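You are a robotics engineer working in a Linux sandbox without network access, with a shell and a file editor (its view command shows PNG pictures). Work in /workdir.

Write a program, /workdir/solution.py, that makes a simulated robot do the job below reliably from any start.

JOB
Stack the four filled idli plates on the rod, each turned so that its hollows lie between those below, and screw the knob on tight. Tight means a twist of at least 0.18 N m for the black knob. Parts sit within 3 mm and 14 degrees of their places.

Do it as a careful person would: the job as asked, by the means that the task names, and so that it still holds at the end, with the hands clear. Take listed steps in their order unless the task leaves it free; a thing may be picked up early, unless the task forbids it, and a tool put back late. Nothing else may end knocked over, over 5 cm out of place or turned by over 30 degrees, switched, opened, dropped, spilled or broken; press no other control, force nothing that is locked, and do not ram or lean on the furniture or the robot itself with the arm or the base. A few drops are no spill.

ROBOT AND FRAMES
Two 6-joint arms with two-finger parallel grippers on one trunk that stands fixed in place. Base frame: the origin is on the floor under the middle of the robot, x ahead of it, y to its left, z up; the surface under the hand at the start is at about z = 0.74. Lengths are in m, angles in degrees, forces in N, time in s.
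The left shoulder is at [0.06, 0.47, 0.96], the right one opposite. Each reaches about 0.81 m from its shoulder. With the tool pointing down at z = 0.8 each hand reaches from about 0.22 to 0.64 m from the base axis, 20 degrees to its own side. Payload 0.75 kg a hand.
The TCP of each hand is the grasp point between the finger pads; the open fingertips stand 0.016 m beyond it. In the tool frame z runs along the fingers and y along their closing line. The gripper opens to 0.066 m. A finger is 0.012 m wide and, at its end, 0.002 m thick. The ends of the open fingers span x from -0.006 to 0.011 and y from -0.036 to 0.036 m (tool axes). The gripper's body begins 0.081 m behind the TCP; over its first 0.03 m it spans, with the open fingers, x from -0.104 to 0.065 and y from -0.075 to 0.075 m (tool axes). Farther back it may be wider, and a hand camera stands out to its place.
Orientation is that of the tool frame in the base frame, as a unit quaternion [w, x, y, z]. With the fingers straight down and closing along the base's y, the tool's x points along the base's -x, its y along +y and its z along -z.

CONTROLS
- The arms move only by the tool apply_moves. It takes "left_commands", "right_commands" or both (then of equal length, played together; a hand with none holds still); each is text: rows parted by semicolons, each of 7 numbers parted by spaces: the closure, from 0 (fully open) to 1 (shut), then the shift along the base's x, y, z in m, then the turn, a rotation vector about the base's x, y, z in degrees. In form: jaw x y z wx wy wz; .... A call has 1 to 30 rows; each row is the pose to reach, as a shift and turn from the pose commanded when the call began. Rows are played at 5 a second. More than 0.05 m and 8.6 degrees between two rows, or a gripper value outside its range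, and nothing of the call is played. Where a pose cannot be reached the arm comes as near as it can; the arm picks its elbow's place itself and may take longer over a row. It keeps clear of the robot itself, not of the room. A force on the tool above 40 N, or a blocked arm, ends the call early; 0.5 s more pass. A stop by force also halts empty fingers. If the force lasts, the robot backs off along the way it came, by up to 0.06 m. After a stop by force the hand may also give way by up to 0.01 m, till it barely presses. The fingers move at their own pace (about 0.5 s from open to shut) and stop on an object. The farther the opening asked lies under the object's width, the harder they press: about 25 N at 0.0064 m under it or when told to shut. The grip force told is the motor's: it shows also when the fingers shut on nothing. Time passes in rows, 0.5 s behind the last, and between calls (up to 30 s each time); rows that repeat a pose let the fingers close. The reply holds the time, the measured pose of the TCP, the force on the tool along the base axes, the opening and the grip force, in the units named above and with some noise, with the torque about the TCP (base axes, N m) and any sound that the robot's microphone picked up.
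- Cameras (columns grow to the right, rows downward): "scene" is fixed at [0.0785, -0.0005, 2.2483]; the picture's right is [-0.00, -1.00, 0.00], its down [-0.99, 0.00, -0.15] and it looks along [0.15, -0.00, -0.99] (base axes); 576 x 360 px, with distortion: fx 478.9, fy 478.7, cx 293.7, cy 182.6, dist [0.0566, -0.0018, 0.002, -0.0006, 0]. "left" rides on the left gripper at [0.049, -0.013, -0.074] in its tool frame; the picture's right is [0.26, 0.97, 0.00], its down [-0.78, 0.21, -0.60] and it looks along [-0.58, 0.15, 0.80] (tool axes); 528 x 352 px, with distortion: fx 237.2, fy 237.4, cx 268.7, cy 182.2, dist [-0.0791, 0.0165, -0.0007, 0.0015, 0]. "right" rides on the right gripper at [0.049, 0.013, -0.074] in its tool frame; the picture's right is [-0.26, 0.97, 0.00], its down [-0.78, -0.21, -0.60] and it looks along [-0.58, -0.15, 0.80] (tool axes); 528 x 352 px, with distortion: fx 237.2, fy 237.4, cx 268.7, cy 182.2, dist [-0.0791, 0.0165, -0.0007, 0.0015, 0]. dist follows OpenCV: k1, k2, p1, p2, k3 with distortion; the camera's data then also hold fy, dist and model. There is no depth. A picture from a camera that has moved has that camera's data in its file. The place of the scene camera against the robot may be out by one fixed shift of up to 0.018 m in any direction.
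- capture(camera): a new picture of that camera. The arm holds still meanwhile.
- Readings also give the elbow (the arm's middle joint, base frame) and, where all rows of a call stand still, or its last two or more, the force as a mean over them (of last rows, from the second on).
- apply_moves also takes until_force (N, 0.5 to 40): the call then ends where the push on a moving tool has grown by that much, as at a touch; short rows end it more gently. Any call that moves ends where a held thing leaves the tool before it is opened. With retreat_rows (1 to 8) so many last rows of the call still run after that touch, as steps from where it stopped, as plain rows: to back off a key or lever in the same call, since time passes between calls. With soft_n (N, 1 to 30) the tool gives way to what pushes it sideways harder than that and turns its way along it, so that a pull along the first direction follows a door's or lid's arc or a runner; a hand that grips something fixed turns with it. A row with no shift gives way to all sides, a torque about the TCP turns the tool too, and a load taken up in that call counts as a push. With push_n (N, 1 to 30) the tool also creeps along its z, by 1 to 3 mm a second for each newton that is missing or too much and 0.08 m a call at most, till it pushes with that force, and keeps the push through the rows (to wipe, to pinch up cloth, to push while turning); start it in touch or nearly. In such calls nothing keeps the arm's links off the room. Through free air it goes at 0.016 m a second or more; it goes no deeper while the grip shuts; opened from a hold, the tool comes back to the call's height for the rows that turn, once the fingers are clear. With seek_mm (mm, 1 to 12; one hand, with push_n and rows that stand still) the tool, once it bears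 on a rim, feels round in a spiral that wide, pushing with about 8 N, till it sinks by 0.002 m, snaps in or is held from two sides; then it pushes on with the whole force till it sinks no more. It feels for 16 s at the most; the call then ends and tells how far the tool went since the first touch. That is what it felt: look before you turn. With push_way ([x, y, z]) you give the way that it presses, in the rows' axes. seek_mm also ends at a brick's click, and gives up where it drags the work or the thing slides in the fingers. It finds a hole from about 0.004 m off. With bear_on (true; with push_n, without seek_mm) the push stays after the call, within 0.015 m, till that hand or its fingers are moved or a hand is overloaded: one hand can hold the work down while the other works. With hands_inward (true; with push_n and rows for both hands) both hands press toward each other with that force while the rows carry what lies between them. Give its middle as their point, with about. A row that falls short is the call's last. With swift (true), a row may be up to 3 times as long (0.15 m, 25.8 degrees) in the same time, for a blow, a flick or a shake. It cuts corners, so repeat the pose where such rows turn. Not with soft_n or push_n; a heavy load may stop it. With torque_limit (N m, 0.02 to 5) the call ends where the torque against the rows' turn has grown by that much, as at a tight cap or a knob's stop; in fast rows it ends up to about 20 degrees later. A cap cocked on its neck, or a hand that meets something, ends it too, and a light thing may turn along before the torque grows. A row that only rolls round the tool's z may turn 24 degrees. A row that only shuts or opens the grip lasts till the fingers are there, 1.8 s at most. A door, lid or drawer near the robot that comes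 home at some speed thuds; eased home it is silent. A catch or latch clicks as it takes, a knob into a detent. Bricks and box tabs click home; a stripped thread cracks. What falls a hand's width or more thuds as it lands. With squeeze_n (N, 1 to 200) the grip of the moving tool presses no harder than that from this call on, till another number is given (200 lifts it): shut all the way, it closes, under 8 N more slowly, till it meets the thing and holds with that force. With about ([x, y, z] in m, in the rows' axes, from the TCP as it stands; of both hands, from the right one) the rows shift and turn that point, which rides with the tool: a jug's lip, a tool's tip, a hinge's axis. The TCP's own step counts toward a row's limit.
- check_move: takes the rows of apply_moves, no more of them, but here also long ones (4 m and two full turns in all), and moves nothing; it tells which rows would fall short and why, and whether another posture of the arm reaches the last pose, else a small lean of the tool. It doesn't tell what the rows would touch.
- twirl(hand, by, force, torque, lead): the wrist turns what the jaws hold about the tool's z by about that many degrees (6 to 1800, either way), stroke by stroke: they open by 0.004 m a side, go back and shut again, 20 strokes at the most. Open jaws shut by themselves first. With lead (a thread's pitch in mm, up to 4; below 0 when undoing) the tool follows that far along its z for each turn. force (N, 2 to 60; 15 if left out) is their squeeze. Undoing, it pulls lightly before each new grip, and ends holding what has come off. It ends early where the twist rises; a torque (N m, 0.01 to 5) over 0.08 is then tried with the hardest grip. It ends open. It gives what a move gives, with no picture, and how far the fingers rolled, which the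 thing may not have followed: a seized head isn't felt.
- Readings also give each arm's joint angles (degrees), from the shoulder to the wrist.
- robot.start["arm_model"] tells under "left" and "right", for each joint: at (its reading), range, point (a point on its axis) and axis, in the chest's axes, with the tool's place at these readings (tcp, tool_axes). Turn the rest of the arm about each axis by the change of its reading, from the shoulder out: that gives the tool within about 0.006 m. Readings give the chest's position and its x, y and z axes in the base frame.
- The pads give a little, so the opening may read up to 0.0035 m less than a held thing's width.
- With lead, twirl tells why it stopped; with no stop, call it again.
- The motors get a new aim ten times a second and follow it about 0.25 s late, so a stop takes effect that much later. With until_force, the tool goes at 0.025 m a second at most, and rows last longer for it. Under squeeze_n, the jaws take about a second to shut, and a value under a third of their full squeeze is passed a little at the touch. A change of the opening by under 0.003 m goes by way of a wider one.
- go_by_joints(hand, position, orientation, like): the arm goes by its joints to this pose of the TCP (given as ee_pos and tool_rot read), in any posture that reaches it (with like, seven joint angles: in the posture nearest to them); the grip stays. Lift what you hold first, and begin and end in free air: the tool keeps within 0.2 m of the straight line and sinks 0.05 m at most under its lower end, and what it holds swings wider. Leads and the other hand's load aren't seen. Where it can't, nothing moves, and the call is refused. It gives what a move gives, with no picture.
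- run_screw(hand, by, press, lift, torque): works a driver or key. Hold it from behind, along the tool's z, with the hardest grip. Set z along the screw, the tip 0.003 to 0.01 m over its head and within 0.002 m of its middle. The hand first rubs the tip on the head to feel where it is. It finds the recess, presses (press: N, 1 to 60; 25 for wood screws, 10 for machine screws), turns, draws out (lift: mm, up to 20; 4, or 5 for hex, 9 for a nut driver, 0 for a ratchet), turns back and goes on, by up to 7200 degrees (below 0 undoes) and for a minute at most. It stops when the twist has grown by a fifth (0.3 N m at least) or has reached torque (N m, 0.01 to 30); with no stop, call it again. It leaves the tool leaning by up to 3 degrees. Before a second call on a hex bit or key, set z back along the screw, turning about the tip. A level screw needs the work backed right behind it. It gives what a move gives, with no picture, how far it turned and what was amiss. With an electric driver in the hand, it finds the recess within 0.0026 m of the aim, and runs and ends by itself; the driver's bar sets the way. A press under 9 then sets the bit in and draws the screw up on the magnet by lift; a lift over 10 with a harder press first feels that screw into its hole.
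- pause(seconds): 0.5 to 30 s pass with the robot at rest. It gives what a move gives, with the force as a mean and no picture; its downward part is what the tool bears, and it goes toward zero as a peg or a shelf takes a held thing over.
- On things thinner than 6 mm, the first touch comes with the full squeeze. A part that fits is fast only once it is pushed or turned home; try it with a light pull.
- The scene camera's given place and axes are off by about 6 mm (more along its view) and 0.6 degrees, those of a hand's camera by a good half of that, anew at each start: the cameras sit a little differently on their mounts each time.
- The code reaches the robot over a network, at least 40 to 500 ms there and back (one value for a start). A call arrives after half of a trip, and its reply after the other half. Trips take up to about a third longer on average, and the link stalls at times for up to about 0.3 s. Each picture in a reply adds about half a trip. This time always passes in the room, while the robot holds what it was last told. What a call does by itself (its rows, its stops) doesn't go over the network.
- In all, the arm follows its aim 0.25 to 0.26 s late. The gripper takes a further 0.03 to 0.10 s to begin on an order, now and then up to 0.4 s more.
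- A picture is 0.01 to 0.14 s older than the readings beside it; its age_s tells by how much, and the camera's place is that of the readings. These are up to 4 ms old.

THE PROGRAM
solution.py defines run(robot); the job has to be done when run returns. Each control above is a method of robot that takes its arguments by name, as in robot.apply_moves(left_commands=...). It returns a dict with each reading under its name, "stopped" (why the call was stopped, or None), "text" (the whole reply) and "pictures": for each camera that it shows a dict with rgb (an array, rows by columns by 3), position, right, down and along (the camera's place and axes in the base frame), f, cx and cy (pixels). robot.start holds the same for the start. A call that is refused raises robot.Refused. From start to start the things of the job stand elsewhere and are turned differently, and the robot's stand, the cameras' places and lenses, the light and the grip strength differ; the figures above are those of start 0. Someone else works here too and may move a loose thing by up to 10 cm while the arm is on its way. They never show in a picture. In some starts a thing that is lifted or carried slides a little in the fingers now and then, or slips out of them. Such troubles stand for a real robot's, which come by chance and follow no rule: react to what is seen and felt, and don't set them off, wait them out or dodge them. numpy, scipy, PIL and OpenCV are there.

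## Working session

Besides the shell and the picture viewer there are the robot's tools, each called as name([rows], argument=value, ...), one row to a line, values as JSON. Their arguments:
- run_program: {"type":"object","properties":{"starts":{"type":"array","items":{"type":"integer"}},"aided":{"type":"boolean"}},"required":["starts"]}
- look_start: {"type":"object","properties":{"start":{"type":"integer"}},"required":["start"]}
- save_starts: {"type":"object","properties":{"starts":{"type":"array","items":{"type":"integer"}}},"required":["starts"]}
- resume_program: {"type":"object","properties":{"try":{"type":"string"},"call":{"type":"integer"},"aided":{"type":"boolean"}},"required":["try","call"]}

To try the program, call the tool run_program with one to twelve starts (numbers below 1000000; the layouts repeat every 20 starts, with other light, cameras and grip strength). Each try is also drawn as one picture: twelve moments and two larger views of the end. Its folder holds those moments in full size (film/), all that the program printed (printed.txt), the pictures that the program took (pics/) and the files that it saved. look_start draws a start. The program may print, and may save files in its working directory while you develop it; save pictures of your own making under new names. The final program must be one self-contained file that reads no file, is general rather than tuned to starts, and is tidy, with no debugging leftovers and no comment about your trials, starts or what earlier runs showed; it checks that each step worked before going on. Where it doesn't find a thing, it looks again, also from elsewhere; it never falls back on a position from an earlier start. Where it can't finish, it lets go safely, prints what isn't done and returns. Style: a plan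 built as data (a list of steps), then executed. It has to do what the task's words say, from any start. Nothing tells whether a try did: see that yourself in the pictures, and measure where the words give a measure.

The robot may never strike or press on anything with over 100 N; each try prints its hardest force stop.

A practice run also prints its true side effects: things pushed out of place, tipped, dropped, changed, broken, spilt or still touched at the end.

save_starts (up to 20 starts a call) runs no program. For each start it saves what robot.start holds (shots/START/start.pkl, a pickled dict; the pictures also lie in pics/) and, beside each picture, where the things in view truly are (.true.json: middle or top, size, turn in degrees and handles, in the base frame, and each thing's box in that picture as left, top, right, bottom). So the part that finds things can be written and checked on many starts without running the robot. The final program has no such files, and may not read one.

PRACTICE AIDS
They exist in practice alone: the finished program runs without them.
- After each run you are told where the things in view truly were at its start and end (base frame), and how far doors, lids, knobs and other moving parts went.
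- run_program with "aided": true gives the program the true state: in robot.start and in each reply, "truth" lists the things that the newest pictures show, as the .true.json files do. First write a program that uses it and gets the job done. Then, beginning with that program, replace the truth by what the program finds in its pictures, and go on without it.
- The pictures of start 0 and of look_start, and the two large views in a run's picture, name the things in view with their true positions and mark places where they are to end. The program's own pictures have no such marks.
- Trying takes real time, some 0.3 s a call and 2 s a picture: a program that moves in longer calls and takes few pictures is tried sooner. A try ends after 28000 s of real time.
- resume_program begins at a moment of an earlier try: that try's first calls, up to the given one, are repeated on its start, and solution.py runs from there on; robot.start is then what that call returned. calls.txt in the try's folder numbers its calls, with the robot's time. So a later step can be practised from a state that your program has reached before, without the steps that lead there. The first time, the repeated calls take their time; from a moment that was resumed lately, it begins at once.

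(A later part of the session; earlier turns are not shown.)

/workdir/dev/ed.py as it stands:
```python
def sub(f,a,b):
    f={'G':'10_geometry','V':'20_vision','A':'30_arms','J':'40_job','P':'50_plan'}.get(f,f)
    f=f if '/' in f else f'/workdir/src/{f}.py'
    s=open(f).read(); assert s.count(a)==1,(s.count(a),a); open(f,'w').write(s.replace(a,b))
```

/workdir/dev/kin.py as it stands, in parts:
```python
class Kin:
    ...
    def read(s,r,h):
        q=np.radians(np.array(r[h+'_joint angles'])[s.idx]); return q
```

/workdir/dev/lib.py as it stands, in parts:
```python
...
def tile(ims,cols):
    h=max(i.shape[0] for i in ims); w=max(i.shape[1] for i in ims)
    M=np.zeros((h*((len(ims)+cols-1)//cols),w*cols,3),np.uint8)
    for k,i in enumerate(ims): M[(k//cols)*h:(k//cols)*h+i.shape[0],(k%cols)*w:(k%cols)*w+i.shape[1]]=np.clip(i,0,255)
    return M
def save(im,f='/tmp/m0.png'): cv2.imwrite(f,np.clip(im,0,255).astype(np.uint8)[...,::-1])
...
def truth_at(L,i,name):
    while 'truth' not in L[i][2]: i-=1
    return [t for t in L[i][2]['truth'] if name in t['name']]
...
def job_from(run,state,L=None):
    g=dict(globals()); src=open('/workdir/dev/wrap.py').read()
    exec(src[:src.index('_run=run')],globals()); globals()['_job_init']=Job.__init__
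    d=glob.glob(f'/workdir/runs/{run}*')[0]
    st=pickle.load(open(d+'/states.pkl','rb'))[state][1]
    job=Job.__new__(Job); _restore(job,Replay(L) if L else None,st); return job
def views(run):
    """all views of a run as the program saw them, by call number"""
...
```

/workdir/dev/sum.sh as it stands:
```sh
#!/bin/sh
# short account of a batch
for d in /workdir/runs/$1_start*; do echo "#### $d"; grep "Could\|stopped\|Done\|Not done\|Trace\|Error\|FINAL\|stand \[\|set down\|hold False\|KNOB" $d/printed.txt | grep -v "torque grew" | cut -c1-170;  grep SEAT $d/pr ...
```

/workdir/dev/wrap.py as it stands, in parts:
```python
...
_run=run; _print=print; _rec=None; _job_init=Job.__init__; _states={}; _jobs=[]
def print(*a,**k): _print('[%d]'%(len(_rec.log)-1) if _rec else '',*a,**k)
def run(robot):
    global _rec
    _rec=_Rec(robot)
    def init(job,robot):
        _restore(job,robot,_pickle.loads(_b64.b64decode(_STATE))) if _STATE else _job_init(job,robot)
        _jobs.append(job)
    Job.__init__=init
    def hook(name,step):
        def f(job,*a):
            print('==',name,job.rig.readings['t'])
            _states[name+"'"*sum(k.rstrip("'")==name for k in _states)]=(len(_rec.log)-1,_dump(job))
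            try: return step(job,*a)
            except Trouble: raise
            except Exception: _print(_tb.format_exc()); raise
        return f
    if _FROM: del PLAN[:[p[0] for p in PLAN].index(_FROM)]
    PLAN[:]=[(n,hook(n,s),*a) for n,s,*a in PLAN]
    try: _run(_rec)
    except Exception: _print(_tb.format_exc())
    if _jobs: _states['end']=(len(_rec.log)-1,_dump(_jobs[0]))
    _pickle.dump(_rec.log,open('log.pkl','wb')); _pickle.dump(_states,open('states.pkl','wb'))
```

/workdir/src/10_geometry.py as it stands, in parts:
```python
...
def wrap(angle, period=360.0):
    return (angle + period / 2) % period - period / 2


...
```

run_program(starts=[3,5,6,7,8,10], aided=true)

```text
start 3: the program ran to its end; ended at 456 s after 209 calls; force stops 0; side effects: none; picture: runs/019_start3/film.png
truly, at the start (base frame, m): idli stand rod middle [0.499, 0.069, 0.835], turned -91.0 degrees; idli plate middle [0.435, 0.506, 0.762], turned 177.0 degrees; idli plate middle [0.45, 0.295, 0.762], turned 122.0 degrees; idli plate middle [0.498, -0.119, 0.762], turned 150.0 degrees; idli plate middle [0.486, -0.318, 0.762], turned 108.0 degrees; black knob middle [0.42, -0.214, 0.76], turned 87.0 degrees; long brown tray middle [0.492, -0.219, 0.746], turned -93.0 degrees; long green tray middle [0.45, 0.395, 0.746], turned -90.0 degrees
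truly, at the end (base frame, m): idli stand rod middle [0.407, 0.085, 0.835], turned -91.0 degrees; idli plate middle [0.435, 0.506, 0.762], turned 177.0 degrees; idli plate middle [0.45, 0.293, 0.762], turned 138.0 degrees; idli plate middle [0.498, -0.119, 0.762], turned 150.0 degrees; idli plate middle [0.486, -0.318, 0.762], turned 108.0 degrees; black knob middle [0.42, -0.214, 0.76], turned 87.0 degrees
[0] == check the hand cameras 0.0
[8] == find the stand and the plates 19.2
[9] == find the knob 19.2
[13] == bring the stand within reach 31.6
[30]   stand [0.5038 0.0566 0.9048] [0.4098 0.0721 0.9193] [0.1, 0.4, -7.3] [([0.405, 0.086, 0.849], -91.0, 1)]
[32]   set down [0.4101 0.0708 0.9057] [2.9, -1.7, 2.6]
[32]   stand [([0.406, 0.085, 0.836], -91.0, 0)]
[37] == stack plate 1 82.4
[54]   hold True [ 0.1  0.1 -0.1] [ 0.  -0.1  0. ] 0.0213
[56]   hold True [ 0.2  0.1 -0.2] [ 0.1 -0.2 -0. ] 0.0213
[58]   hold True [ 0.   0.1 -0.1] [-0.3 -0.2  0.1] 0.0213
[60] Could not stack plate 1: the held plate does not show.
[66]   set down [0.4442 0.281  0.7788] [-5.6, 3.7, 6.2]
[72] == stack plate 1 161.6
[94] Could not stack plate 1: it slipped out of the fingers.
[99] == stack plate 1 213.8
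[117]   hold True [-0. -0.  0.] [-0.  0. -0.] 0.0211
[119]   hold True [ 0.1  0.1 -0.1] [ 0.1 -0.1 -0. ] 0.0211
[121]   hold True [-0.1  0.  -0.1] [-0.3 -0.1  0. ] 0.0211
[123] Could not stack plate 1: the held plate does not show.
[129]   set down [0.4451 0.2805 0.7786] [-7.0, 6.4, 5.7]
[135] == stack plate 1 292.6
[152]   hold True [ 0.  0. -0.] [ 0. -0. -0.] 0.0201
[154]   hold True [ 0.1  0.  -0.1] [ 0.  -0.1 -0. ] 0.0201
[156]   hold True [-0.1  0.1 -0. ] [-0.2  0.1 -0. ] 0.0201
[158] Could not stack plate 1: the held plate does not show.
[165]   set down [0.4434 0.279  0.778 ] [-6.8, 7.6, 5.3]
[171] == stack plate 1 372.1
[192]   hold True [-0. -0. -0.] [-0.  -0.  -0.3] 0.0201
[194]   hold True [ 0.   0.  -0.1] [ 0.  -0.1 -0.3] 0.0201
[196]   hold True [ 0.2 -0.2 -0.1] [-0.5  0.  -0.4] 0.0201
[198] Could not stack plate 1: the held plate does not show.
[204]   set down [0.4435 0.2797 0.7781] [-4.9, 4.9, 4.8]
[209] Not done: stack plate 1; stack plate 2; stack plate 3; stack plate 4; set the knob on the rod; screw the knob tight; look the work over.

start 5: the program ran to its end; ended at 757 s after 500 calls; force stops 0; side effects: none; picture: runs/019_start5/film.png
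truly, at the start (base frame, m): idli stand rod middle [0.423, 0.001, 0.835], turned -104.0 degrees; idli plate middle [0.33, 0.426, 0.762], turned 103.0 degrees; idli plate middle [0.339, 0.226, 0.762], turned 125.0 degrees; idli plate middle [0.394, -0.23, 0.762], turned 153.0 degrees; idli plate middle [0.394, -0.43, 0.762], turned 111.0 degrees; black knob middle [0.322, -0.33, 0.76], turned 90.0 degrees; long brown tray middle [0.394, -0.33, 0.746], turned -90.0 degrees; long green tray middle [0.334, 0.326, 0.746], turned -87.0 degrees
truly, at the end (base frame, m): idli stand rod middle [0.357, -0.053, 0.835], turned 91.0 degrees; idli plate middle [0.357, -0.054, 0.824], turned -159.0 degrees; idli plate middle [0.358, -0.053, 0.788], turned -24.0 degrees; idli plate middle [0.358, -0.054, 0.86], turned 62.0 degrees; idli plate middle [0.358, -0.054, 0.896], turned -73.0 degrees; black knob middle [0.357, -0.053, 0.93], turned -22.0 degrees; long green tray middle [0.334, 0.326, 0.746], turned -87.0 degrees; long brown tray middle [0.394, -0.33, 0.746], turned -90.0 degrees
2 [([0.358, -0.053, 0.933], 177.0, 0)]
[432]     gap [0.5 0.  1.5] 0.86
[432]   over [  1.8   0.9 -10.1] [ 0.3  0.1 -0.2] 1.5 [([0.358, -0.053, 0.933], 177.0, 0)]
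[439]     gap [0.6 0.  1.5] 0.87
[439]   over [ 0.1 -0.2 -0.7] [ 0.   0.2 -0. ] 1.5 [([0.358, -0.053, 0.933], 177.0, 0)]
[444]   stroke 0.0296 [-0.14, 0.29, 0.04] [4.0, 6.3, 0.1] [ 0.3569 -0.059   0.9411] [([0.357, -0.055, 0.933], -110.0, 0)] [([0.357, -0.056, 0.835], 156.0, 0)]
[448]   stroke 0.0302 [-0.04, 0.45, 0.05] [6.5, 8.5, 1.1] [ 0.3575 -0.0577  0.9431] [([0.357, -0.057, 0.931], -38.0, 0)] [([0.357, -0.057, 0.835], 154.0, 0)]
[452]   stroke 0.0303 [-0.14, 0.53, 0.11] [4.1, 7.3, -0.6] [ 0.3567 -0.0579  0.9427] [([0.356, -0.057, 0.93], 35.0, 0)] [([0.357, -0.057, 0.835], 104.0, 0)]
[456]   stopped: stopped in row 3 (right hand): the torque grew by the amount asked; the commanded pose is now the measured one
[456]   stroke 0.0303 [-0.06, 0.01, -0.17] [-2.3, -2.2, -0.9] [ 0.3587 -0.0588  0.9437] [([0.356, -0.055, 0.93], 3.0, 0)] [([0.356, -0.055, 0.835], 96.0, 0)]
[462]     gap [ 0.4  0.1 -2.6] 0.69
[462]   over [ -0.7  -3.8 -46.1] [ 2.4  3.1 -0.3] -2.6 [([0.356, -0.055, 0.93], 3.0, 0)]
[465]     gap [ 0.2  0.4 -1.3] 0.83
[465]   over [  1.2   0.3 -23.2] [ 0.1 -0.2  0.2] -1.3 [([0.356, -0.055, 0.93], 3.0, 0)]
[469]     gap [ 0.2  0.5 -1. ] 0.82
[469]   over [  0.7  -0.  -10.8] [ 0.   0.2 -0.2] -1.0 [([0.356, -0.055, 0.93], 3.0, 0)]
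[475]     gap [ 0.3  0.6 -0.9] 0.87
[475]   over [ 0.5 -0.1  1.1] [ 0.1 -0.1 -0.1] -0.9 [([0.356, -0.055, 0.93], 3.0, 0)]
[480]   tighten 10 0.21 0.0303 [4.6, 7.6, 14.4] 4.5 [ 0.3572 -0.0576  0.9415] [([0.357, -0.054, 0.93], -2.0, 0)] [([0.357, -0.054, 0.835], 94.0, 0)]
[483]   tighten 10 0.18 0.0303 [-3.2, -3.9, 8.3] 11.9 [ 0.3575 -0.056   0.9415] [([0.358, -0.052, 0.93], -9.0, 0)] [([0.357, -0.052, 0.835], 93.0, 0)]
[486]   tighten 10 0.29 0.0303 [0.2, 0.9, 15.7] 18.4 [ 0.3576 -0.0558  0.9413] [([0.358, -0.052, 0.93], -15.0, 0)] [([0.358, -0.052, 0.835], 93.0, 0)]
[489]   tighten 10 0.32 0.0303 [3.5, 5.4, 14.0] 25.2 [ 0.3579 -0.0557  0.9411] [([0.358, -0.052, 0.93], -19.0, 0)] [([0.358, -0.052, 0.835], 92.0, 0)]
[492]   tighten 10 0.37 0.0303 [3.1, 6.5, 16.8] 32.0 [ 0.3581 -0.0555  0.9407] [([0.358, -0.052, 0.93], -22.0, 0)] [([0.358, -0.052, 0.835], 92.0, 0)]
[494]   eased [-3.2, -2.8, 2.9] [ 0.3575 -0.0567  0.9404]
[497] == look the work over 750.5
[499]     gap [-0.2  0.2  0.1] 0.89
[499] FINAL 0.1 0.0
[500] Done: the plates are stacked and the knob is tight.

start 6: the program ran to its end; ended at 813 s after 560 calls; force stops 0; side effects: none; picture: runs/019_start6/film.png
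truly, at the start (base frame, m): idli stand rod middle [0.466, 0.105, 0.835], turned -84.0 degrees; idli plate middle [0.39, 0.529, 0.762], turned 95.0 degrees; idli plate middle [0.372, 0.33, 0.762], turned 117.0 degrees; idli plate middle [0.429, -0.098, 0.762], turned 149.0 degrees; idli plate middle [0.416, -0.298, 0.762], turned 107.0 degrees; black knob middle [0.351, -0.193, 0.76], turned 86.0 degrees; long brown tray middle [0.422, -0.198, 0.746], turned -94.0 degrees; long green tray middle [0.381, 0.429, 0.746], turned -95.0 degrees
truly, at the end (base frame, m): idli stand rod middle [0.366, 0.086, 0.835], turned -90.0 degrees; idli plate middle [0.366, 0.085, 0.824], turned -17.0 degrees; idli plate middle [0.366, 0.085, 0.788], turned 29.0 degrees; idli plate middle [0.367, 0.086, 0.86], turned -151.0 degrees; idli plate middle [0.367, 0.086, 0.896], turned 164.0 degrees; black knob middle [0.366, 0.086, 0.93], turned 180.0 degrees; long green tray middle [0.381, 0.429, 0.746], turned -95.0 degrees; long brown tray middle [0.422, -0.198, 0.746], turned -94.0 degrees
[ -1.8   4.  -37.3] [-5.8 -2.2  0.2] 0.4 [([0.366, 0.086, 0.933], -135.0, 0)]
[499]     gap [-0.3  0.   0.9] 0.72
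[499]   over [ -0.6   1.5 -25.5] [-0.   0.2  0.1] 0.9 [([0.366, 0.086, 0.933], -135.0, 0)]
[501]     gap [-0.2  0.3  1.5] 0.87
[501]   over [  0.7   0.1 -10.5] [ 0.3 -0.2 -0.2] 1.5 [([0.366, 0.086, 0.933], -135.0, 0)]
[505]     gap [-0.3  0.3  1.6] 0.96
[505]   over [0.4 0.2 0.8] [-0.   0.   0.1] 1.6 [([0.366, 0.086, 0.933], -135.0, 0)]
[510]   stroke 0.0284 [-0.23, -0.22, 0.06] [-3.9, 2.0, 4.1] [0.3604 0.0803 0.9386] [([0.366, 0.086, 0.933], -62.0, 1)] [([0.364, 0.088, 0.836], -92.0, 1)]
[514]   stroke 0.0285 [-0.32, -0.01, 0.01] [-2.1, 3.4, 0.4] [0.3633 0.0819 0.9363] [([0.364, 0.089, 0.931], 11.0, 0)] [([0.364, 0.09, 0.835], -93.0, 0)]
[518]   stopped: stopped in row 13 (left hand): the torque grew by the amount asked; the commanded pose is now the measured one
[518]   stroke 0.0282 [-0.07, -0.06, -0.09] [-0.8, 0.6, -2.7] [0.3615 0.0817 0.9352] [([0.366, 0.087, 0.931], -148.0, 0)] [([0.365, 0.086, 0.835], -89.0, 0)]
[524]     gap [-0.1  0.1 -1.9] 0.72
[524]   over [ -3.2  -1.7 -38.2] [-2.2  0.3 -0.2] -1.9 [([0.365, 0.086, 0.93], -148.0, 0)]
[527]     gap [-0.2  0.1 -1.5] 0.79
[527]   over [  0.5   0.3 -25.3] [-0.  -0.2  0.4] -1.5 [([0.365, 0.086, 0.93], -148.0, 0)]
[532]     gap [-0.4  0.2 -1.2] 0.9
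[532]   over [-0.3  0.3 -8.5] [-0.4  0.1  0.1] -1.2 [([0.365, 0.086, 0.93], -148.0, 0)]
[535]     gap [-0.3  0.1 -1. ] 0.91
[535]   over [-0.   0.2  0.6] [ 0.2 -0.2  0.1] -1.0 [([0.365, 0.086, 0.93], -148.0, 0)]
[540]   tighten 10 0.12 0.0293 [-0.7, 0.6, 13.0] -7.1 [0.362  0.0803 0.9376] [([0.366, 0.086, 0.93], -154.0, 0)] [([0.365, 0.086, 0.835], -89.0, 0)]
[543]   tighten 10 0.14 0.0288 [1.0, -0.9, 15.6] -14.0 [0.3626 0.0799 0.9376] [([0.366, 0.086, 0.93], -161.0, 0)] [([0.366, 0.086, 0.835], -90.0, 0)]
[546]   tighten 10 0.21 0.0288 [4.5, -5.0, 11.3] -20.7 [0.3624 0.08   0.9375] [([0.366, 0.086, 0.93], -167.0, 0)] [([0.366, 0.086, 0.835], -90.0, 0)]
[549]   tighten 10 0.23 0.0289 [1.4, -2.5, 15.6] -27.5 [0.3626 0.0799 0.9372] [([0.366, 0.086, 0.93], -174.0, 0)] [([0.366, 0.086, 0.835], -90.0, 0)]
[552]   tighten 10 0.34 0.0289 [0.3, -0.2, 12.8] -34.2 [0.3626 0.0799 0.937 ] [([0.366, 0.086, 0.93], -180.0, 0)] [([0.366, 0.086, 0.835], -90.0, 0)]
[554]   eased [-4.7, 5.5, 6.0] [0.3625 0.08   0.937 ]
[557] == look the work over 808.6
[559]     gap [-0.2  0.1 -0.2] 0.87
[559] FINAL -0.2 0.0
[560] Done: the plates are stacked and the knob is tight.

start 7: the program ran to its end; ended at 949 s after 579 calls; force stops 0; side effects: none; picture: runs/019_start7/film.png
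truly, at the start (base frame, m): idli stand rod middle [0.529, 0.1, 0.835], turned -92.0 degrees; idli plate middle [0.375, 0.498, 0.762], turned 97.0 degrees; idli plate middle [0.356, 0.279, 0.763], turned -175.0 degrees; idli plate middle [0.411, -0.137, 0.762], turned 162.0 degrees; idli plate middle [0.443, -0.334, 0.762], turned 120.0 degrees; black knob middle [0.356, -0.247, 0.76], turned 99.0 degrees; long brown tray middle [0.427, -0.235, 0.746], turned -81.0 degrees; long green tray middle [0.37, 0.398, 0.746], turned -93.0 degrees
truly, at the end (base frame, m): idli stand rod middle [0.361, 0.062, 0.835], turned -125.0 degrees; idli plate middle [0.361, 0.063, 0.824], turned -3.0 degrees; idli plate middle [0.361, 0.061, 0.788], turned -138.0 degrees; idli plate middle [0.361, 0.063, 0.86], turned -137.0 degrees; idli plate middle [0.361, 0.062, 0.896], turned 178.0 degrees; black knob middle [0.361, 0.062, 0.93], turned 113.0 degrees; long green tray middle [0.37, 0.398, 0.746], turned -93.0 degrees; long brown tray middle [0.427, -0.235, 0.746], turned -81.0 degrees
0.2] 2.1 [([0.36, 0.064, 0.933], -173.0, 0)]
[512]     gap [-0.2 -0.3  2. ] 0.85
[512]   over [-0.4  0.1  0.7] [-0.2 -0.2 -0.1] 2.0 [([0.36, 0.064, 0.933], -173.0, 0)]
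[517]   stroke 0.0305 [-0.23, 0.09, 0.02] [3.9, -5.6, -0.7] [0.3627 0.0682 0.9397] [([0.359, 0.065, 0.932], -100.0, 0)] [([0.359, 0.065, 0.835], -96.0, 0)]
[521]   stroke 0.03 [0.34, 0.07, 0.07] [3.5, -6.0, 0.0] [0.3623 0.0692 0.9391] [([0.359, 0.065, 0.931], -27.0, 0)] [([0.359, 0.065, 0.835], -111.0, 0)]
[525]   stopped: stopped in row 15 (left hand): the torque grew by the amount asked; the commanded pose is now the measured one
[525]   stroke 0.0304 [0.17, 0.24, -0.16] [2.0, -2.8, 2.5] [0.3618 0.0682 0.9393] [([0.358, 0.063, 0.93], 148.0, 0)] [([0.358, 0.063, 0.835], -122.0, 0)]
[531]     gap [-0.3  0.  -0.9] 0.72
[531]   over [ -2.8  -0.6 -34.7] [ 1.9 -1.   0.2] -0.9 [([0.358, 0.063, 0.93], 148.0, 0)]
[536]     gap [-0.3 -0.1 -0.5] 0.83
[536]   over [  0.2  -0.1 -25.7] [ 0.3  0.2 -0.1] -0.5 [([0.358, 0.063, 0.93], 148.0, 0)]
[541]     gap [-0.3 -0.3 -0.1] 0.85
[541]   over [-1.  -0.4 -9.7] [-0.1 -0.1  0. ] -0.1 [([0.358, 0.063, 0.93], 148.0, 0)]
[548]     gap [-0.2 -0.4 -0.1] 0.89
[548]   over [-0.6 -1.   0. ] [ 0.1 -0.2 -0.1] -0.1 [([0.358, 0.063, 0.93], 148.0, 0)]
[553]   tighten 10 0.15 0.0302 [2.8, -5.8, 14.4] -4.2 [0.3614 0.0692 0.9379] [([0.359, 0.063, 0.93], 142.0, 0)] [([0.359, 0.063, 0.835], -122.0, 0)]
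[556]   tighten 10 0.21 0.0302 [-4.4, 5.3, 7.9] -11.1 [0.3627 0.0689 0.9382] [([0.361, 0.063, 0.93], 135.0, 0)] [([0.361, 0.063, 0.835], -124.0, 0)]
[559]   tighten 10 0.23 0.0302 [3.0, -4.9, 14.0] -17.7 [0.3631 0.069  0.938 ] [([0.361, 0.062, 0.93], 129.0, 0)] [([0.361, 0.062, 0.835], -124.0, 0)]
[562]   tighten 10 0.26 0.0302 [0.6, -2.7, 11.6] -25.0 [0.3636 0.0693 0.9378] [([0.361, 0.062, 0.93], 123.0, 0)] [([0.361, 0.062, 0.835], -124.0, 0)]
[565]   tighten 10 0.27 0.0301 [3.6, -3.9, 12.9] -31.7 [0.364  0.0692 0.9373] [([0.361, 0.062, 0.93], 121.0, 0)] [([0.361, 0.062, 0.835], -124.0, 0)]
[568]   tighten 14 0.31 0.03 [-2.8, 3.7, 13.7] -38.5 [0.3647 0.0686 0.9362] [([0.361, 0.062, 0.93], 119.0, 0)] [([0.361, 0.062, 0.835], -125.0, 0)]
[571]   tighten 14 0.35 0.03 [0.0, 0.0, 16.7] -45.3 [0.365  0.0683 0.936 ] [([0.361, 0.062, 0.93], 113.0, 0)] [([0.361, 0.062, 0.835], -125.0, 0)]
[573]   eased [-4.8, 6.7, 3.4] [0.3648 0.0685 0.936 ]
[576] == look the work over 942.0
[578]     gap [ 0.1 -0.1  0.2] 0.9
[578] FINAL 0.2 0.0
[579] Done: the plates are stacked and the knob is tight.

start 8: the program ran to its end; ended at 761 s after 486 calls; force stops 0; side effects: none; picture: runs/019_start8/film.png
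truly, at the start (base frame, m): idli stand rod middle [0.529, -0.027, 0.835], turned -67.0 degrees; idli plate middle [0.403, 0.393, 0.762], turned 100.0 degrees; idli plate middle [0.403, 0.193, 0.762], turned 122.0 degrees; idli plate middle [0.477, -0.231, 0.762], turned 151.0 degrees; idli plate middle [0.471, -0.431, 0.762], turned 109.0 degrees; black knob middle [0.402, -0.329, 0.76], turned 88.0 degrees; long brown tray middle [0.474, -0.331, 0.746], turned -92.0 degrees; long green tray middle [0.403, 0.293, 0.746], turned -90.0 degrees
truly, at the end (base frame, m): idli stand rod middle [0.38, -0.059, 0.835], turned 18.0 degrees; idli plate middle [0.38, -0.058, 0.824], turned 165.0 degrees; idli plate middle [0.38, -0.058, 0.788], turned -151.0 degrees; idli plate middle [0.38, -0.059, 0.86], turned -61.0 degrees; idli plate middle [0.38, -0.059, 0.896], turned 164.0 degrees; black knob middle [0.38, -0.059, 0.93], turned -144.0 degrees; long green tray middle [0.403, 0.293, 0.746], turned -90.0 degrees
0)]
[422]     gap [0.2 0.1 2.2] 0.92
[422]   over [-1.1  0.3  0.5] [-0.  -0.1 -0. ] 2.2 [([0.378, -0.062, 0.934], -176.0, 0)]
[427]   stroke 0.0292 [0.06, 0.12, 0.09] [5.9, 7.0, 0.1] [ 0.3762 -0.062   0.9408] [([0.376, -0.064, 0.933], -104.0, 0)] [([0.376, -0.065, 0.835], 91.0, 0)]
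[431]   stroke 0.0301 [0.26, -0.02, 0.05] [-5.9, -9.0, -3.0] [ 0.376  -0.0621  0.941 ] [([0.377, -0.067, 0.932], -31.0, 0)] [([0.377, -0.067, 0.835], 70.0, 0)]
[435]   stroke 0.0305 [-0.02, 0.24, 0.02] [0.6, 2.0, 0.4] [ 0.3763 -0.0617  0.9413] [([0.377, -0.067, 0.931], 42.0, 0)] [([0.377, -0.067, 0.835], 41.0, 0)]
[439]   stopped: stopped in row 12 (right hand): the torque grew by the amount asked; the commanded pose is now the measured one
[439]   stroke 0.0303 [0.3, 0.03, -0.17] [-4.8, -4.6, -0.6] [ 0.3759 -0.0616  0.9415] [([0.378, -0.062, 0.93], -107.0, 0)] [([0.378, -0.062, 0.835], 25.0, 0)]
[445]     gap [-0.1  0.1 -1.8] 0.73
[445]   over [  0.7  -0.8 -30.7] [ 0.5 -1.6  0.3] -1.8 [([0.378, -0.062, 0.93], -107.0, 0)]
[448]     gap [-0.   0.2 -1.3] 0.85
[448]   over [  0.6   0.3 -25.6] [ 0.1 -0.  -0. ] -1.3 [([0.378, -0.062, 0.93], -107.0, 0)]
[453]     gap [-0.1  0.3 -1.2] 0.91
[453]   over [-0.9 -1.  -8.7] [-0.1 -0.1  0.1] -1.2 [([0.378, -0.062, 0.93], -107.0, 0)]
[458]     gap [-0.1  0.3 -1.1] 0.95
[458]   over [-0.9 -0.3 -0.2] [0.1 0.2 0.1] -1.1 [([0.378, -0.062, 0.93], -107.0, 0)]
[463]   tighten 10 0.14 0.0304 [1.8, 5.1, 11.5] 6.5 [ 0.3776 -0.0578  0.9396] [([0.379, -0.059, 0.93], -113.0, 0)] [([0.379, -0.059, 0.835], 21.0, 0)]
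[466]   tighten 10 0.14 0.0304 [-1.4, 1.7, 16.5] 13.4 [ 0.3782 -0.0566  0.9395] [([0.38, -0.058, 0.93], -119.0, 0)] [([0.379, -0.058, 0.835], 20.0, 0)]
[469]   tighten 10 0.18 0.0304 [3.0, 6.4, 18.5] 20.4 [ 0.3783 -0.0562  0.9392] [([0.38, -0.057, 0.93], -126.0, 0)] [([0.38, -0.057, 0.835], 19.0, 0)]
[472]   tighten 10 0.21 0.0304 [-5.5, -6.8, 8.2] 27.5 [ 0.3781 -0.0562  0.9392] [([0.38, -0.058, 0.93], -133.0, 0)] [([0.38, -0.057, 0.835], 19.0, 0)]
[475]   tighten 10 0.26 0.0298 [-5.6, -7.1, 6.0] 34.5 [ 0.3781 -0.0558  0.9388] [([0.38, -0.057, 0.93], -139.0, 0)] [([0.38, -0.057, 0.835], 19.0, 0)]
[478]   tighten 14 0.35 0.0297 [1.8, 5.0, 17.4] 41.0 [ 0.3788 -0.0553  0.9385] [([0.38, -0.057, 0.93], -144.0, 0)] [([0.38, -0.057, 0.835], 18.0, 0)]
[480]   eased [0.3, 1.5, 8.2] [ 0.3779 -0.0564  0.9385]
[483] == look the work over 754.0
[485]     gap [-0.1  0.1 -0.2] 0.85
[485] FINAL -0.2 0.0
[486] Done: the plates are stacked and the knob is tight.

start 10: the program ran to its end; ended at 879 s after 584 calls; force stops 0; side effects: none; picture: runs/019_start10/film.png
truly, at the start (base frame, m): idli stand rod middle [0.45, 0.048, 0.835], turned -83.0 degrees; idli plate middle [0.377, 0.444, 0.762], turned 103.0 degrees; idli plate middle [0.388, 0.244, 0.762], turned 125.0 degrees; idli plate middle [0.46, -0.154, 0.762], turned 140.0 degrees; idli plate middle [0.414, -0.348, 0.762], turned 98.0 degrees; black knob middle [0.367, -0.234, 0.76], turned 77.0 degrees; long brown tray middle [0.437, -0.251, 0.746], turned -103.0 degrees; long green tray middle [0.382, 0.344, 0.746], turned -87.0 degrees
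truly, at the end (base frame, m): idli stand rod middle [0.37, 0.061, 0.835], turned 159.0 degrees; idli plate middle [0.369, 0.062, 0.824], turned -27.0 degrees; idli plate middle [0.369, 0.062, 0.788], turned 19.0 degrees; idli plate middle [0.369, 0.062, 0.86], turned 108.0 degrees; idli plate middle [0.369, 0.062, 0.896], turned 62.0 degrees; black knob middle [0.37, 0.061, 0.93], turned -153.0 degrees; long green tray middle [0.382, 0.344, 0.746], turned -87.0 degrees; long brown tray middle [0.437, -0.251, 0.746], turned -103.0 degrees
06, 0.933], 7.0, 0)]
[522]   stroke 0.0305 [0.07, 0.14, 0.05] [3.5, -5.0, -0.7] [0.371  0.0638 0.9417] [([0.37, 0.062, 0.933], 80.0, 1)] [([0.37, 0.063, 0.836], -148.0, 1)]
[526]   stroke 0.0306 [0.34, -0.27, 0.06] [4.4, -5.0, 0.5] [0.3718 0.064  0.9408] [([0.368, 0.063, 0.931], 152.0, 0)] [([0.368, 0.063, 0.835], -166.0, 0)]
[530]   stopped: stopped in row 20 (left hand): the torque grew by the amount asked; the commanded pose is now the measured one
[530]   stroke 0.03 [0.01, 0.05, -0.1] [0.8, 1.3, 0.7] [0.3708 0.0638 0.9414] [([0.367, 0.063, 0.93], -112.0, 0)] [([0.367, 0.063, 0.835], 165.0, 0)]
[536]     gap [-0.1 -0.1 -0.5] 0.63
[536]   over [ -3.3   2.4 -42.4] [-0.2 -0.7  0.2] -0.5 [([0.367, 0.063, 0.93], -111.0, 0)]
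[539]     gap [-0.2 -0.3  0. ] 0.78
[539]   over [  0.    0.1 -25. ] [ 0.1  0.1 -0. ] 0.0 [([0.367, 0.063, 0.93], -111.0, 0)]
[541]     gap [-0.1 -0.5 -0.1] 0.85
[541]   over [ -0.2  -0.5 -11.5] [0.4 0.3 0.1] -0.1 [([0.367, 0.063, 0.93], -111.0, 0)]
[550]     gap [-0.2 -0.5 -0.1] 0.85
[550]   over [ 0.3 -0.2 -1.6] [ 0.2  0.1 -0. ] -0.1 [([0.367, 0.063, 0.93], -111.0, 0)]
[555]   tighten 10 0.13 0.0304 [-2.0, 3.8, 9.5] -5.7 [0.3689 0.0664 0.9402] [([0.368, 0.062, 0.93], -118.0, 0)] [([0.368, 0.062, 0.835], 165.0, 0)]
[558]   tighten 10 0.19 0.0304 [1.0, -1.6, 17.7] -12.6 [0.369  0.0664 0.94  ] [([0.368, 0.062, 0.93], -125.0, 0)] [([0.368, 0.062, 0.835], 164.0, 0)]
[561]   tighten 10 0.18 0.0304 [3.8, -3.2, 18.6] -19.3 [0.37   0.0663 0.9399] [([0.369, 0.062, 0.93], -131.0, 0)] [([0.369, 0.062, 0.835], 164.0, 0)]
[564]   tighten 10 0.23 0.0303 [0.0, -0.7, 12.7] -26.0 [0.3703 0.0664 0.9399] [([0.369, 0.062, 0.93], -138.0, 0)] [([0.369, 0.062, 0.835], 164.0, 0)]
[567]   tighten 10 0.27 0.0303 [1.8, -2.8, 15.2] -32.9 [0.3712 0.0664 0.9398] [([0.369, 0.061, 0.93], -144.0, 0)] [([0.369, 0.061, 0.835], 163.0, 0)]
[570]   tighten 14 0.28 0.0303 [6.2, -5.5, 19.8] -39.7 [0.3724 0.0663 0.9395] [([0.37, 0.061, 0.93], -148.0, 0)] [([0.37, 0.061, 0.835], 162.0, 0)]
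[573]   tighten 14 0.31 0.0298 [0.8, 1.7, 16.4] -46.7 [0.3733 0.0668 0.9388] [([0.37, 0.061, 0.93], -150.0, 0)] [([0.37, 0.061, 0.835], 161.0, 0)]
[576]   tighten 14 0.36 0.0297 [6.0, -5.3, 21.2] -53.6 [0.3753 0.0671 0.9386] [([0.372, 0.06, 0.93], -153.0, 0)] [([0.372, 0.06, 0.835], 159.0, 0)]
[578]   eased [-0.5, 4.4, 8.4] [0.3738 0.068  0.939 ]
[581] == look the work over 872.0
[583]     gap [ 0.1 -0.1  0.7] 0.85
[583] FINAL 0.7 0.0
[584] Done: the plates are stacked and the knob is tight.
```

```bash
cd /workdir; python3 - <<'E'
exec(open('/workdir/dev/ed.py').read())
sub('/workdir/dev/wrap.py','''def print(*a,**k): _print('[%d]'%(len(_rec.log)-1) if _rec else '',*a,**k)''','''_dbg=[]
def print(*a):
    line=' '.join(map(str,('[%d]'%(len(_rec.log)-1),*a))); _dbg.append(line)
    if str(a[0]).startswith(('Could','Done','Not done')): _print(line[:140])''')
sub('/workdir/dev/wrap.py','''    _pickle.dump(_rec.log,''','''    open('debug.txt','w').write('\\n'.join(_dbg)+'\\n')
    _pickle.dump(_rec.log,''')
E
for s in 5 6 7 8 10; do echo "## $s"; grep "Could\|stopped\|hold False\|set down" runs/019_start$s/printed.txt | grep -v "torque grew"| cut -c1-140; grep SEAT runs/019_start$s/printed.txt | cut -d']' -f3 | cut -d' ' -f2 | xargs;  grep -c " knob [-0-9]" runs/019_start$s/printed.txt; done
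sed -i 's/printed.txt/debug.txt/g' dev/sum.sh
cat > /tmp/t5.py <<'E'
exec(open('/workdir/dev/lib.py').read())
L,V,job=views('019_start3')
print([(t['centre'],t['yaw']) for t in truth_at(L,60,'plate')], V[58].tool.p)
save(tile([cv2.resize(V[k].rgb,None,fx=1.4,fy=1.4) for k in (58,60,123,198)],2))
for i in range(88,96):
    n,kw,r=L[i]; print(i,n,r.get('left_ee_pos'),r.get('left_opening'),r.get('stopped'),[(t['centre'],t['yaw']) for t in r.get('truth',[]) if 'plate' in t['name'] and 0.2<t['centre'][1]<0.4])
E
python3 /tmp/t5.py
```

```text
## 5
[28]   set down [ 0.3468 -0.0682  0.8965] [1.3, -1.5, 5.1]
[47]   set down [ 0.3642 -0.0615  0.8999] [0.5, 0.7, 3.4]
0 -1.5 -1.5 1.5
6
## 6
[26] Could not bring the stand within reach: the fingers missed the rod.
[39] Could not bring the stand within reach: the fingers missed the rod.
[45] Could not bring the stand within reach: the rod is not in front of the fingers.
[64]   set down [0.3698 0.083  0.9386] [3.5, 0.3, 4.3]
[84]   set down [0.3695 0.0794 0.9222] [1.5, -0.6, 3.6]
[321]   hold False [0. 0. 0.] [0. 0. 0.] 0.0201
[323]   hold False [0. 0. 0.] [0. 0. 0.] 0.0201
[328] Could not stack plate 4: it has slid too far in the fingers.
[330]   stopped: stopped in row 13 (right hand): the held thing left the tool; the commanded pose is now the measured one
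[330] Could not start afresh: the right arm was stopped: stopped in row 13 (right hand): the held thing left the tool; the commanded pose is
0 -1.5 0.0 0.0
7
## 7
[29]   set down [0.3757 0.0556 0.8958] [0.1, -1.2, 1.8]
[212] Could not stack plate 3: it has slid too far in the fingers.
[219]   set down [ 0.4179 -0.1381  0.7903] [-6.5, -4.4, 5.5]
0 0.0 1.5 1.5
11
## 8
[32]   set down [ 0.3894 -0.0395  0.9055] [0.5, 1.4, 1.0]
0 -1.5 1.5 0.0
7
## 10
[30]   set down [0.377  0.0601 0.8982] [0.4, -1.5, 2.4]
[232]   stopped: stopped in row 7 (right hand): the held thing left the tool; the commanded pose is now the measured one
[232] Could not stack plate 3: the right arm was stopped: stopped in row 7 (right hand): the held thing left the tool; the commanded pose is
0 -1.5 0.0 0.0
6
[([0.435, 0.506, 0.762], 177.0), ([0.416, 0.114, 0.993], 77.0), ([0.498, -0.119, 0.762], 150.0), ([0.486, -0.318, 0.762], 108.0)] [0.41 0.11 1.01]
88 apply_moves [0.4435, 0.2816, 0.7768] 0.0659 None [([0.451, 0.294, 0.762], 126.0)]
89 apply_moves [0.4422, 0.2824, 0.777] 0.0659 None [([0.451, 0.294, 0.762], 126.0)]
90 apply_moves [0.4442, 0.2807, 0.7786] 0.0659 None [([0.451, 0.294, 0.762], 126.0)]
91 capture None None None [([0.451, 0.294, 0.762], 126.0)]
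92 apply_moves [0.4453, 0.2796, 0.7798] 0.0213 None [([0.452, 0.292, 0.762], 126.0)]
93 capture None None None [([0.452, 0.292, 0.762], 126.0)]
94 apply_moves [0.4461, 0.2795, 0.8192] 0.0002 None [([0.45, 0.294, 0.762], 129.0)]
95 apply_moves [0.4453, 0.28, 0.8188] 0.0465 None [([0.45, 0.294, 0.762], 129.0)]
```

View /tmp/m0.png

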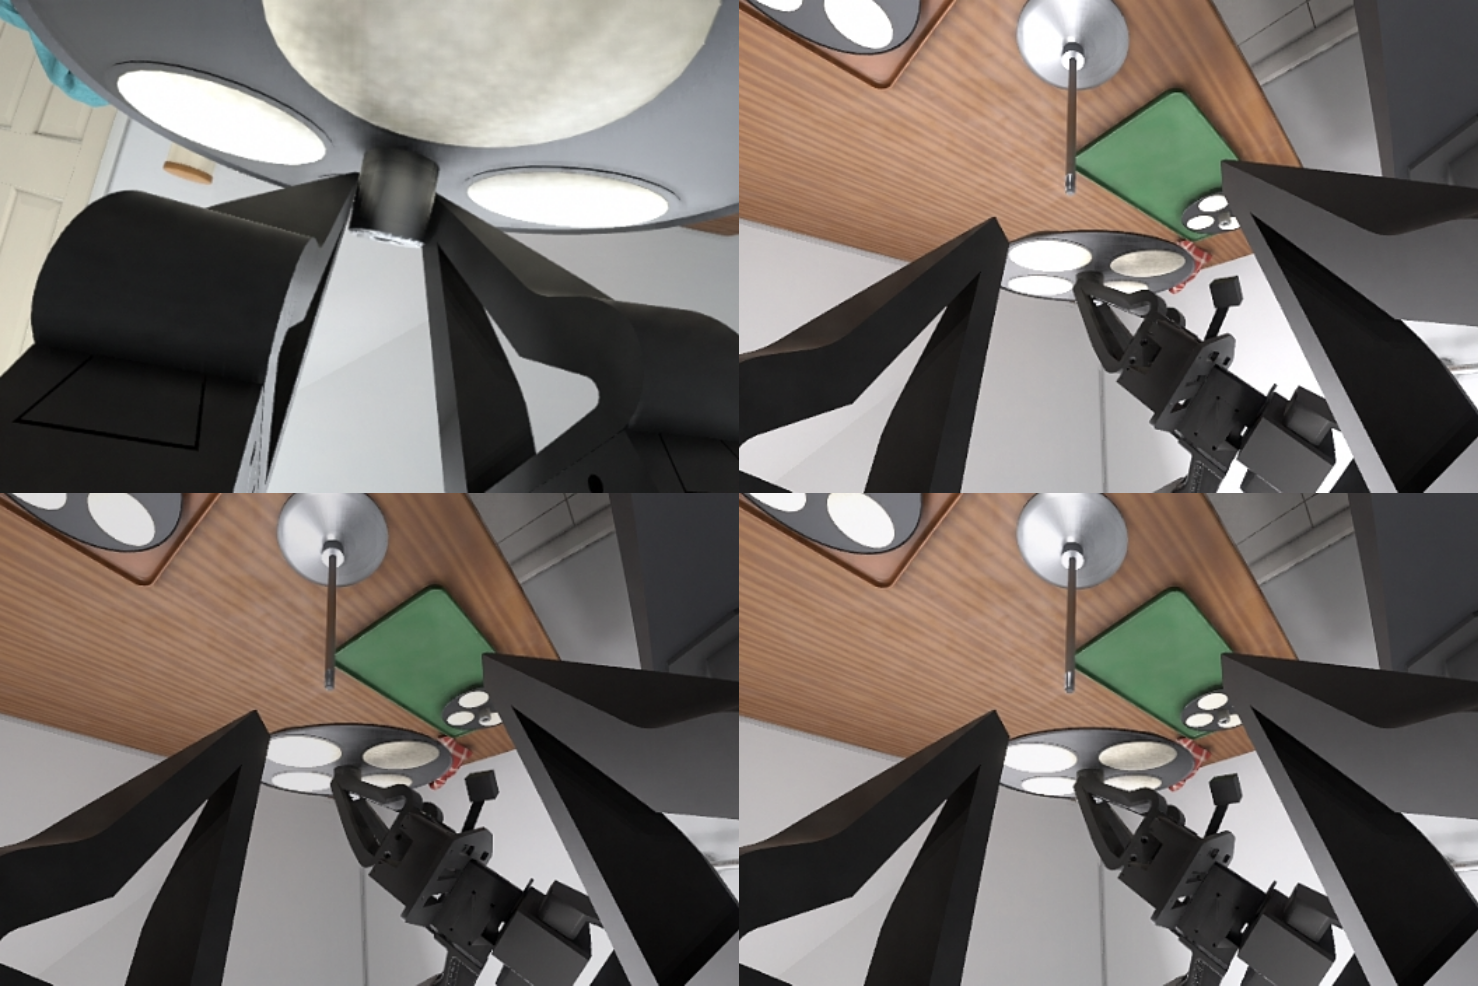

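```bash
cd /workdir; sed -n 1,16p runs/019_start6/printed.txt | cut -c1-200; grep -n "^\[3[12][0-9]\]\|^\[33[0-9]\]" runs/019_start6/printed.txt | cut -c1-200; grep "^\[2[01][0-9]\]" runs/019_start7/printed.txt | cut -c1-200
```

```text
[0] == check the hand cameras 0.0
[8] == find the stand and the plates 16.2
[9] == find the knob 16.2
[13] == bring the stand within reach 26.9
[26] Could not bring the stand within reach: the fingers missed the rod.
[28] == bring the stand within reach 52.8
[39] Could not bring the stand within reach: the fingers missed the rod.
[41] == bring the stand within reach 75.4
[45] Could not bring the stand within reach: the rod is not in front of the fingers.
[47] == bring the stand within reach 86.9
[62]   stand [0.5593 0.0836 0.9074] [0.3704 0.0815 0.9396] [-2.0, 8.2, 7.2] [([0.369, 0.095, 0.836], -82.0, 1)]
[64]   set down [0.3698 0.083  0.9386] [3.5, 0.3, 4.3]
[64]   stand [([0.366, 0.096, 0.835], -81.0, 0)]
[69] == stack plate 1 127.4
[82]   stand [0.3765 0.0816 0.9142] [0.3709 0.0796 0.9327] [11.2, -9.2, -5.4] [([0.366, 0.096, 0.855], -81.0, 2)]
[84]   set down [0.3695 0.0794 0.9222] [1.5, -0.6, 3.6]
83:[321]   hold False [0. 0. 0.] [0. 0. 0.] 0.0201
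84:[323]   hold False [0. 0. 0.] [0. 0. 0.] 0.0201
85:[328]   hold True [-1.4  0.4 14.3] [7.7 0.4 8.2] 0.0201
86:[328] Could not stack plate 4: it has slid too far in the fingers.
87:[330]   stopped: stopped in row 13 (right hand): the held thing left the tool; the commanded pose is now the measured one
88:[330] Could not start afresh: the right arm was stopped: stopped in row 13 (right hand): the held thing left the tool; the commanded pose is now the measured one.
89:[335] == stack plate 4 467.7
[206]   hold True [ 0. -0. -0.] [-0. -0. -0.] 0.02
[210]   hold True [-0. -0.  0.] [0. 0. 0.] 0.0201
[212]   hold True [0.2 0.1 8.9] [ 0.5 -1.7  0.5] 0.02
[212] Could not stack plate 3: it has slid too far in the fingers.
[219]   set down [ 0.4179 -0.1381  0.7903] [-6.5, -4.4, 5.5]
```

```bash
cd /workdir; cat > /tmp/t6.py <<'E'
exec(open('/workdir/dev/lib.py').read())
L,V,job=views('019_start6')
for i in list(range(13,63)):
    n,kw,r=L[i]; t=truth_at(L,i,'rod')
    if n=='capture' or r.get('left_opening',1)<0.06: print(i,n,r.get('left_ee_pos'),r.get('left_opening'),[(t['centre'],t['tilt']) for t in t])
for i in range(318,336):
    n,kw,r=L[i]; print(i,n,r.get('right_ee_pos'),r.get('right_opening'),[(t['centre'],t['tilt']) for t in r.get('truth',[]) if 'plate' in t['name'] and (t['centre'][1]<0.03 or t['centre'][2]>0.9)],[l for l in r['text'].split('\n') if 'thud' in l or 'micro' in l])
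ks=[k for k in V if 14<k<56 and V[k].camera!='scene']; print(ks)
save(tile([V[k].rgb for k in ks[:8]+[321]],3))
E
python3 /tmp/t6.py
```

```text
13 capture None None [([0.466, 0.105, 0.835], 0)]
16 capture None None [([0.466, 0.105, 0.835], 0)]
18 capture None None [([0.466, 0.105, 0.835], 0)]
23 apply_moves [0.4804, 0.0906, 0.9087] 0.0014 [([0.466, 0.105, 0.835], 0)]
24 apply_moves [0.4812, 0.0913, 0.9095] 0.0461 [([0.466, 0.105, 0.835], 0)]
25 apply_moves [0.4756, 0.0941, 0.9291] 0.0461 [([0.466, 0.105, 0.835], 0)]
28 capture None None [([0.466, 0.105, 0.835], 0)]
30 capture None None [([0.466, 0.105, 0.835], 0)]
32 capture None None [([0.466, 0.105, 0.835], 0)]
36 apply_moves [0.4798, 0.0904, 0.9071] 0.0017 [([0.466, 0.105, 0.835], 0)]
37 apply_moves [0.4805, 0.0897, 0.9075] 0.0463 [([0.466, 0.105, 0.835], 0)]
38 apply_moves [0.4729, 0.0939, 0.927] 0.0463 [([0.466, 0.105, 0.835], 0)]
41 capture None None [([0.466, 0.105, 0.835], 0)]
43 capture None None [([0.466, 0.105, 0.835], 0)]
45 capture None None [([0.546, 0.095, 0.835], 0)]
47 capture None None [([0.546, 0.095, 0.835], 0)]
49 capture None None [([0.546, 0.095, 0.835], 0)]
51 capture None None [([0.546, 0.095, 0.835], 0)]
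55 apply_moves [0.5593, 0.0836, 0.9074] 0.0021 [([0.547, 0.096, 0.836], 1)]
56 apply_moves [0.5592, 0.084, 0.9139] 0.0021 [([0.547, 0.097, 0.842], 1)]
57 apply_moves [0.5597, 0.084, 0.9205] 0.0021 [([0.547, 0.097, 0.849], 1)]
58 apply_moves [0.56, 0.0828, 0.9278] 0.0021 [([0.549, 0.095, 0.856], 1)]
59 apply_moves [0.4668, 0.0821, 0.9407] 0.0024 [([0.463, 0.094, 0.836], 1)]
60 apply_moves [0.3703, 0.0813, 0.9407] 0.0023 [([0.369, 0.095, 0.837], 2)]
61 apply_moves [0.3702, 0.0823, 0.9399] 0.0023 [([0.369, 0.096, 0.836], 1)]
62 apply_moves [0.3704, 0.0815, 0.9396] 0.0023 [([0.369, 0.095, 0.836], 1)]
318 apply_moves [0.4157, -0.2904, 0.7827] 0.0209 [([0.416, -0.299, 0.762], 0)] []
319 capture None None [([0.416, -0.299, 0.762], 0)] []
320 apply_moves [0.4144, -0.2907, 0.819] 0.0201 [([0.415, -0.299, 0.784], 1)] []
321 capture None None [([0.415, -0.299, 0.784], 1)] []
322 apply_moves [0.4193, -0.2885, 1.0095] 0.0201 [([0.42, -0.291, 0.974], 1)] []
323 capture None None [([0.42, -0.291, 0.974], 1)] []
324 apply_moves [0.4011, -0.1057, 1.0082] 0.0201 [([0.403, -0.105, 0.974], 1)] []
325 apply_moves [0.3812, 0.0791, 1.002] 0.0201 [([0.383, 0.083, 0.97], 2)] []
326 apply_moves [0.3816, 0.0809, 1.003] 0.0201 [([0.384, 0.084, 0.97], 1)] []
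327 apply_moves [0.3801, 0.0788, 1.0058] 0.0201 [([0.383, 0.083, 0.973], 1)] []
328 capture None None [([0.383, 0.083, 0.973], 1)] []
329 apply_moves [0.3951, -0.1053, 1.0201] 0.0201 [([0.398, -0.104, 0.986], 2)] []
330 apply_moves [0.4052, -0.2493, 1.0283] 0.0001 [([0.408, -0.223, 0.762], 0)] ['heard: thud']
331 apply_moves [0.4049, -0.2483, 1.0278] 0.0467 [([0.408, -0.223, 0.762], 0)] []
332 apply_moves [0.3974, -0.2459, 1.0495] 0.0467 [([0.408, -0.223, 0.762], 0)] []
333 apply_moves [0.36, -0.249, 1.0958] 0.0656 [([0.408, -0.223, 0.762], 0)] []
334 apply_moves [0.121, -0.2484, 1.0304] 0.0656 [([0.408, -0.223, 0.762], 0)] []
335 capture None None [([0.408, -0.223, 0.762], 0)] []
[16, 18, 30, 32, 43, 45, 49, 51]
```

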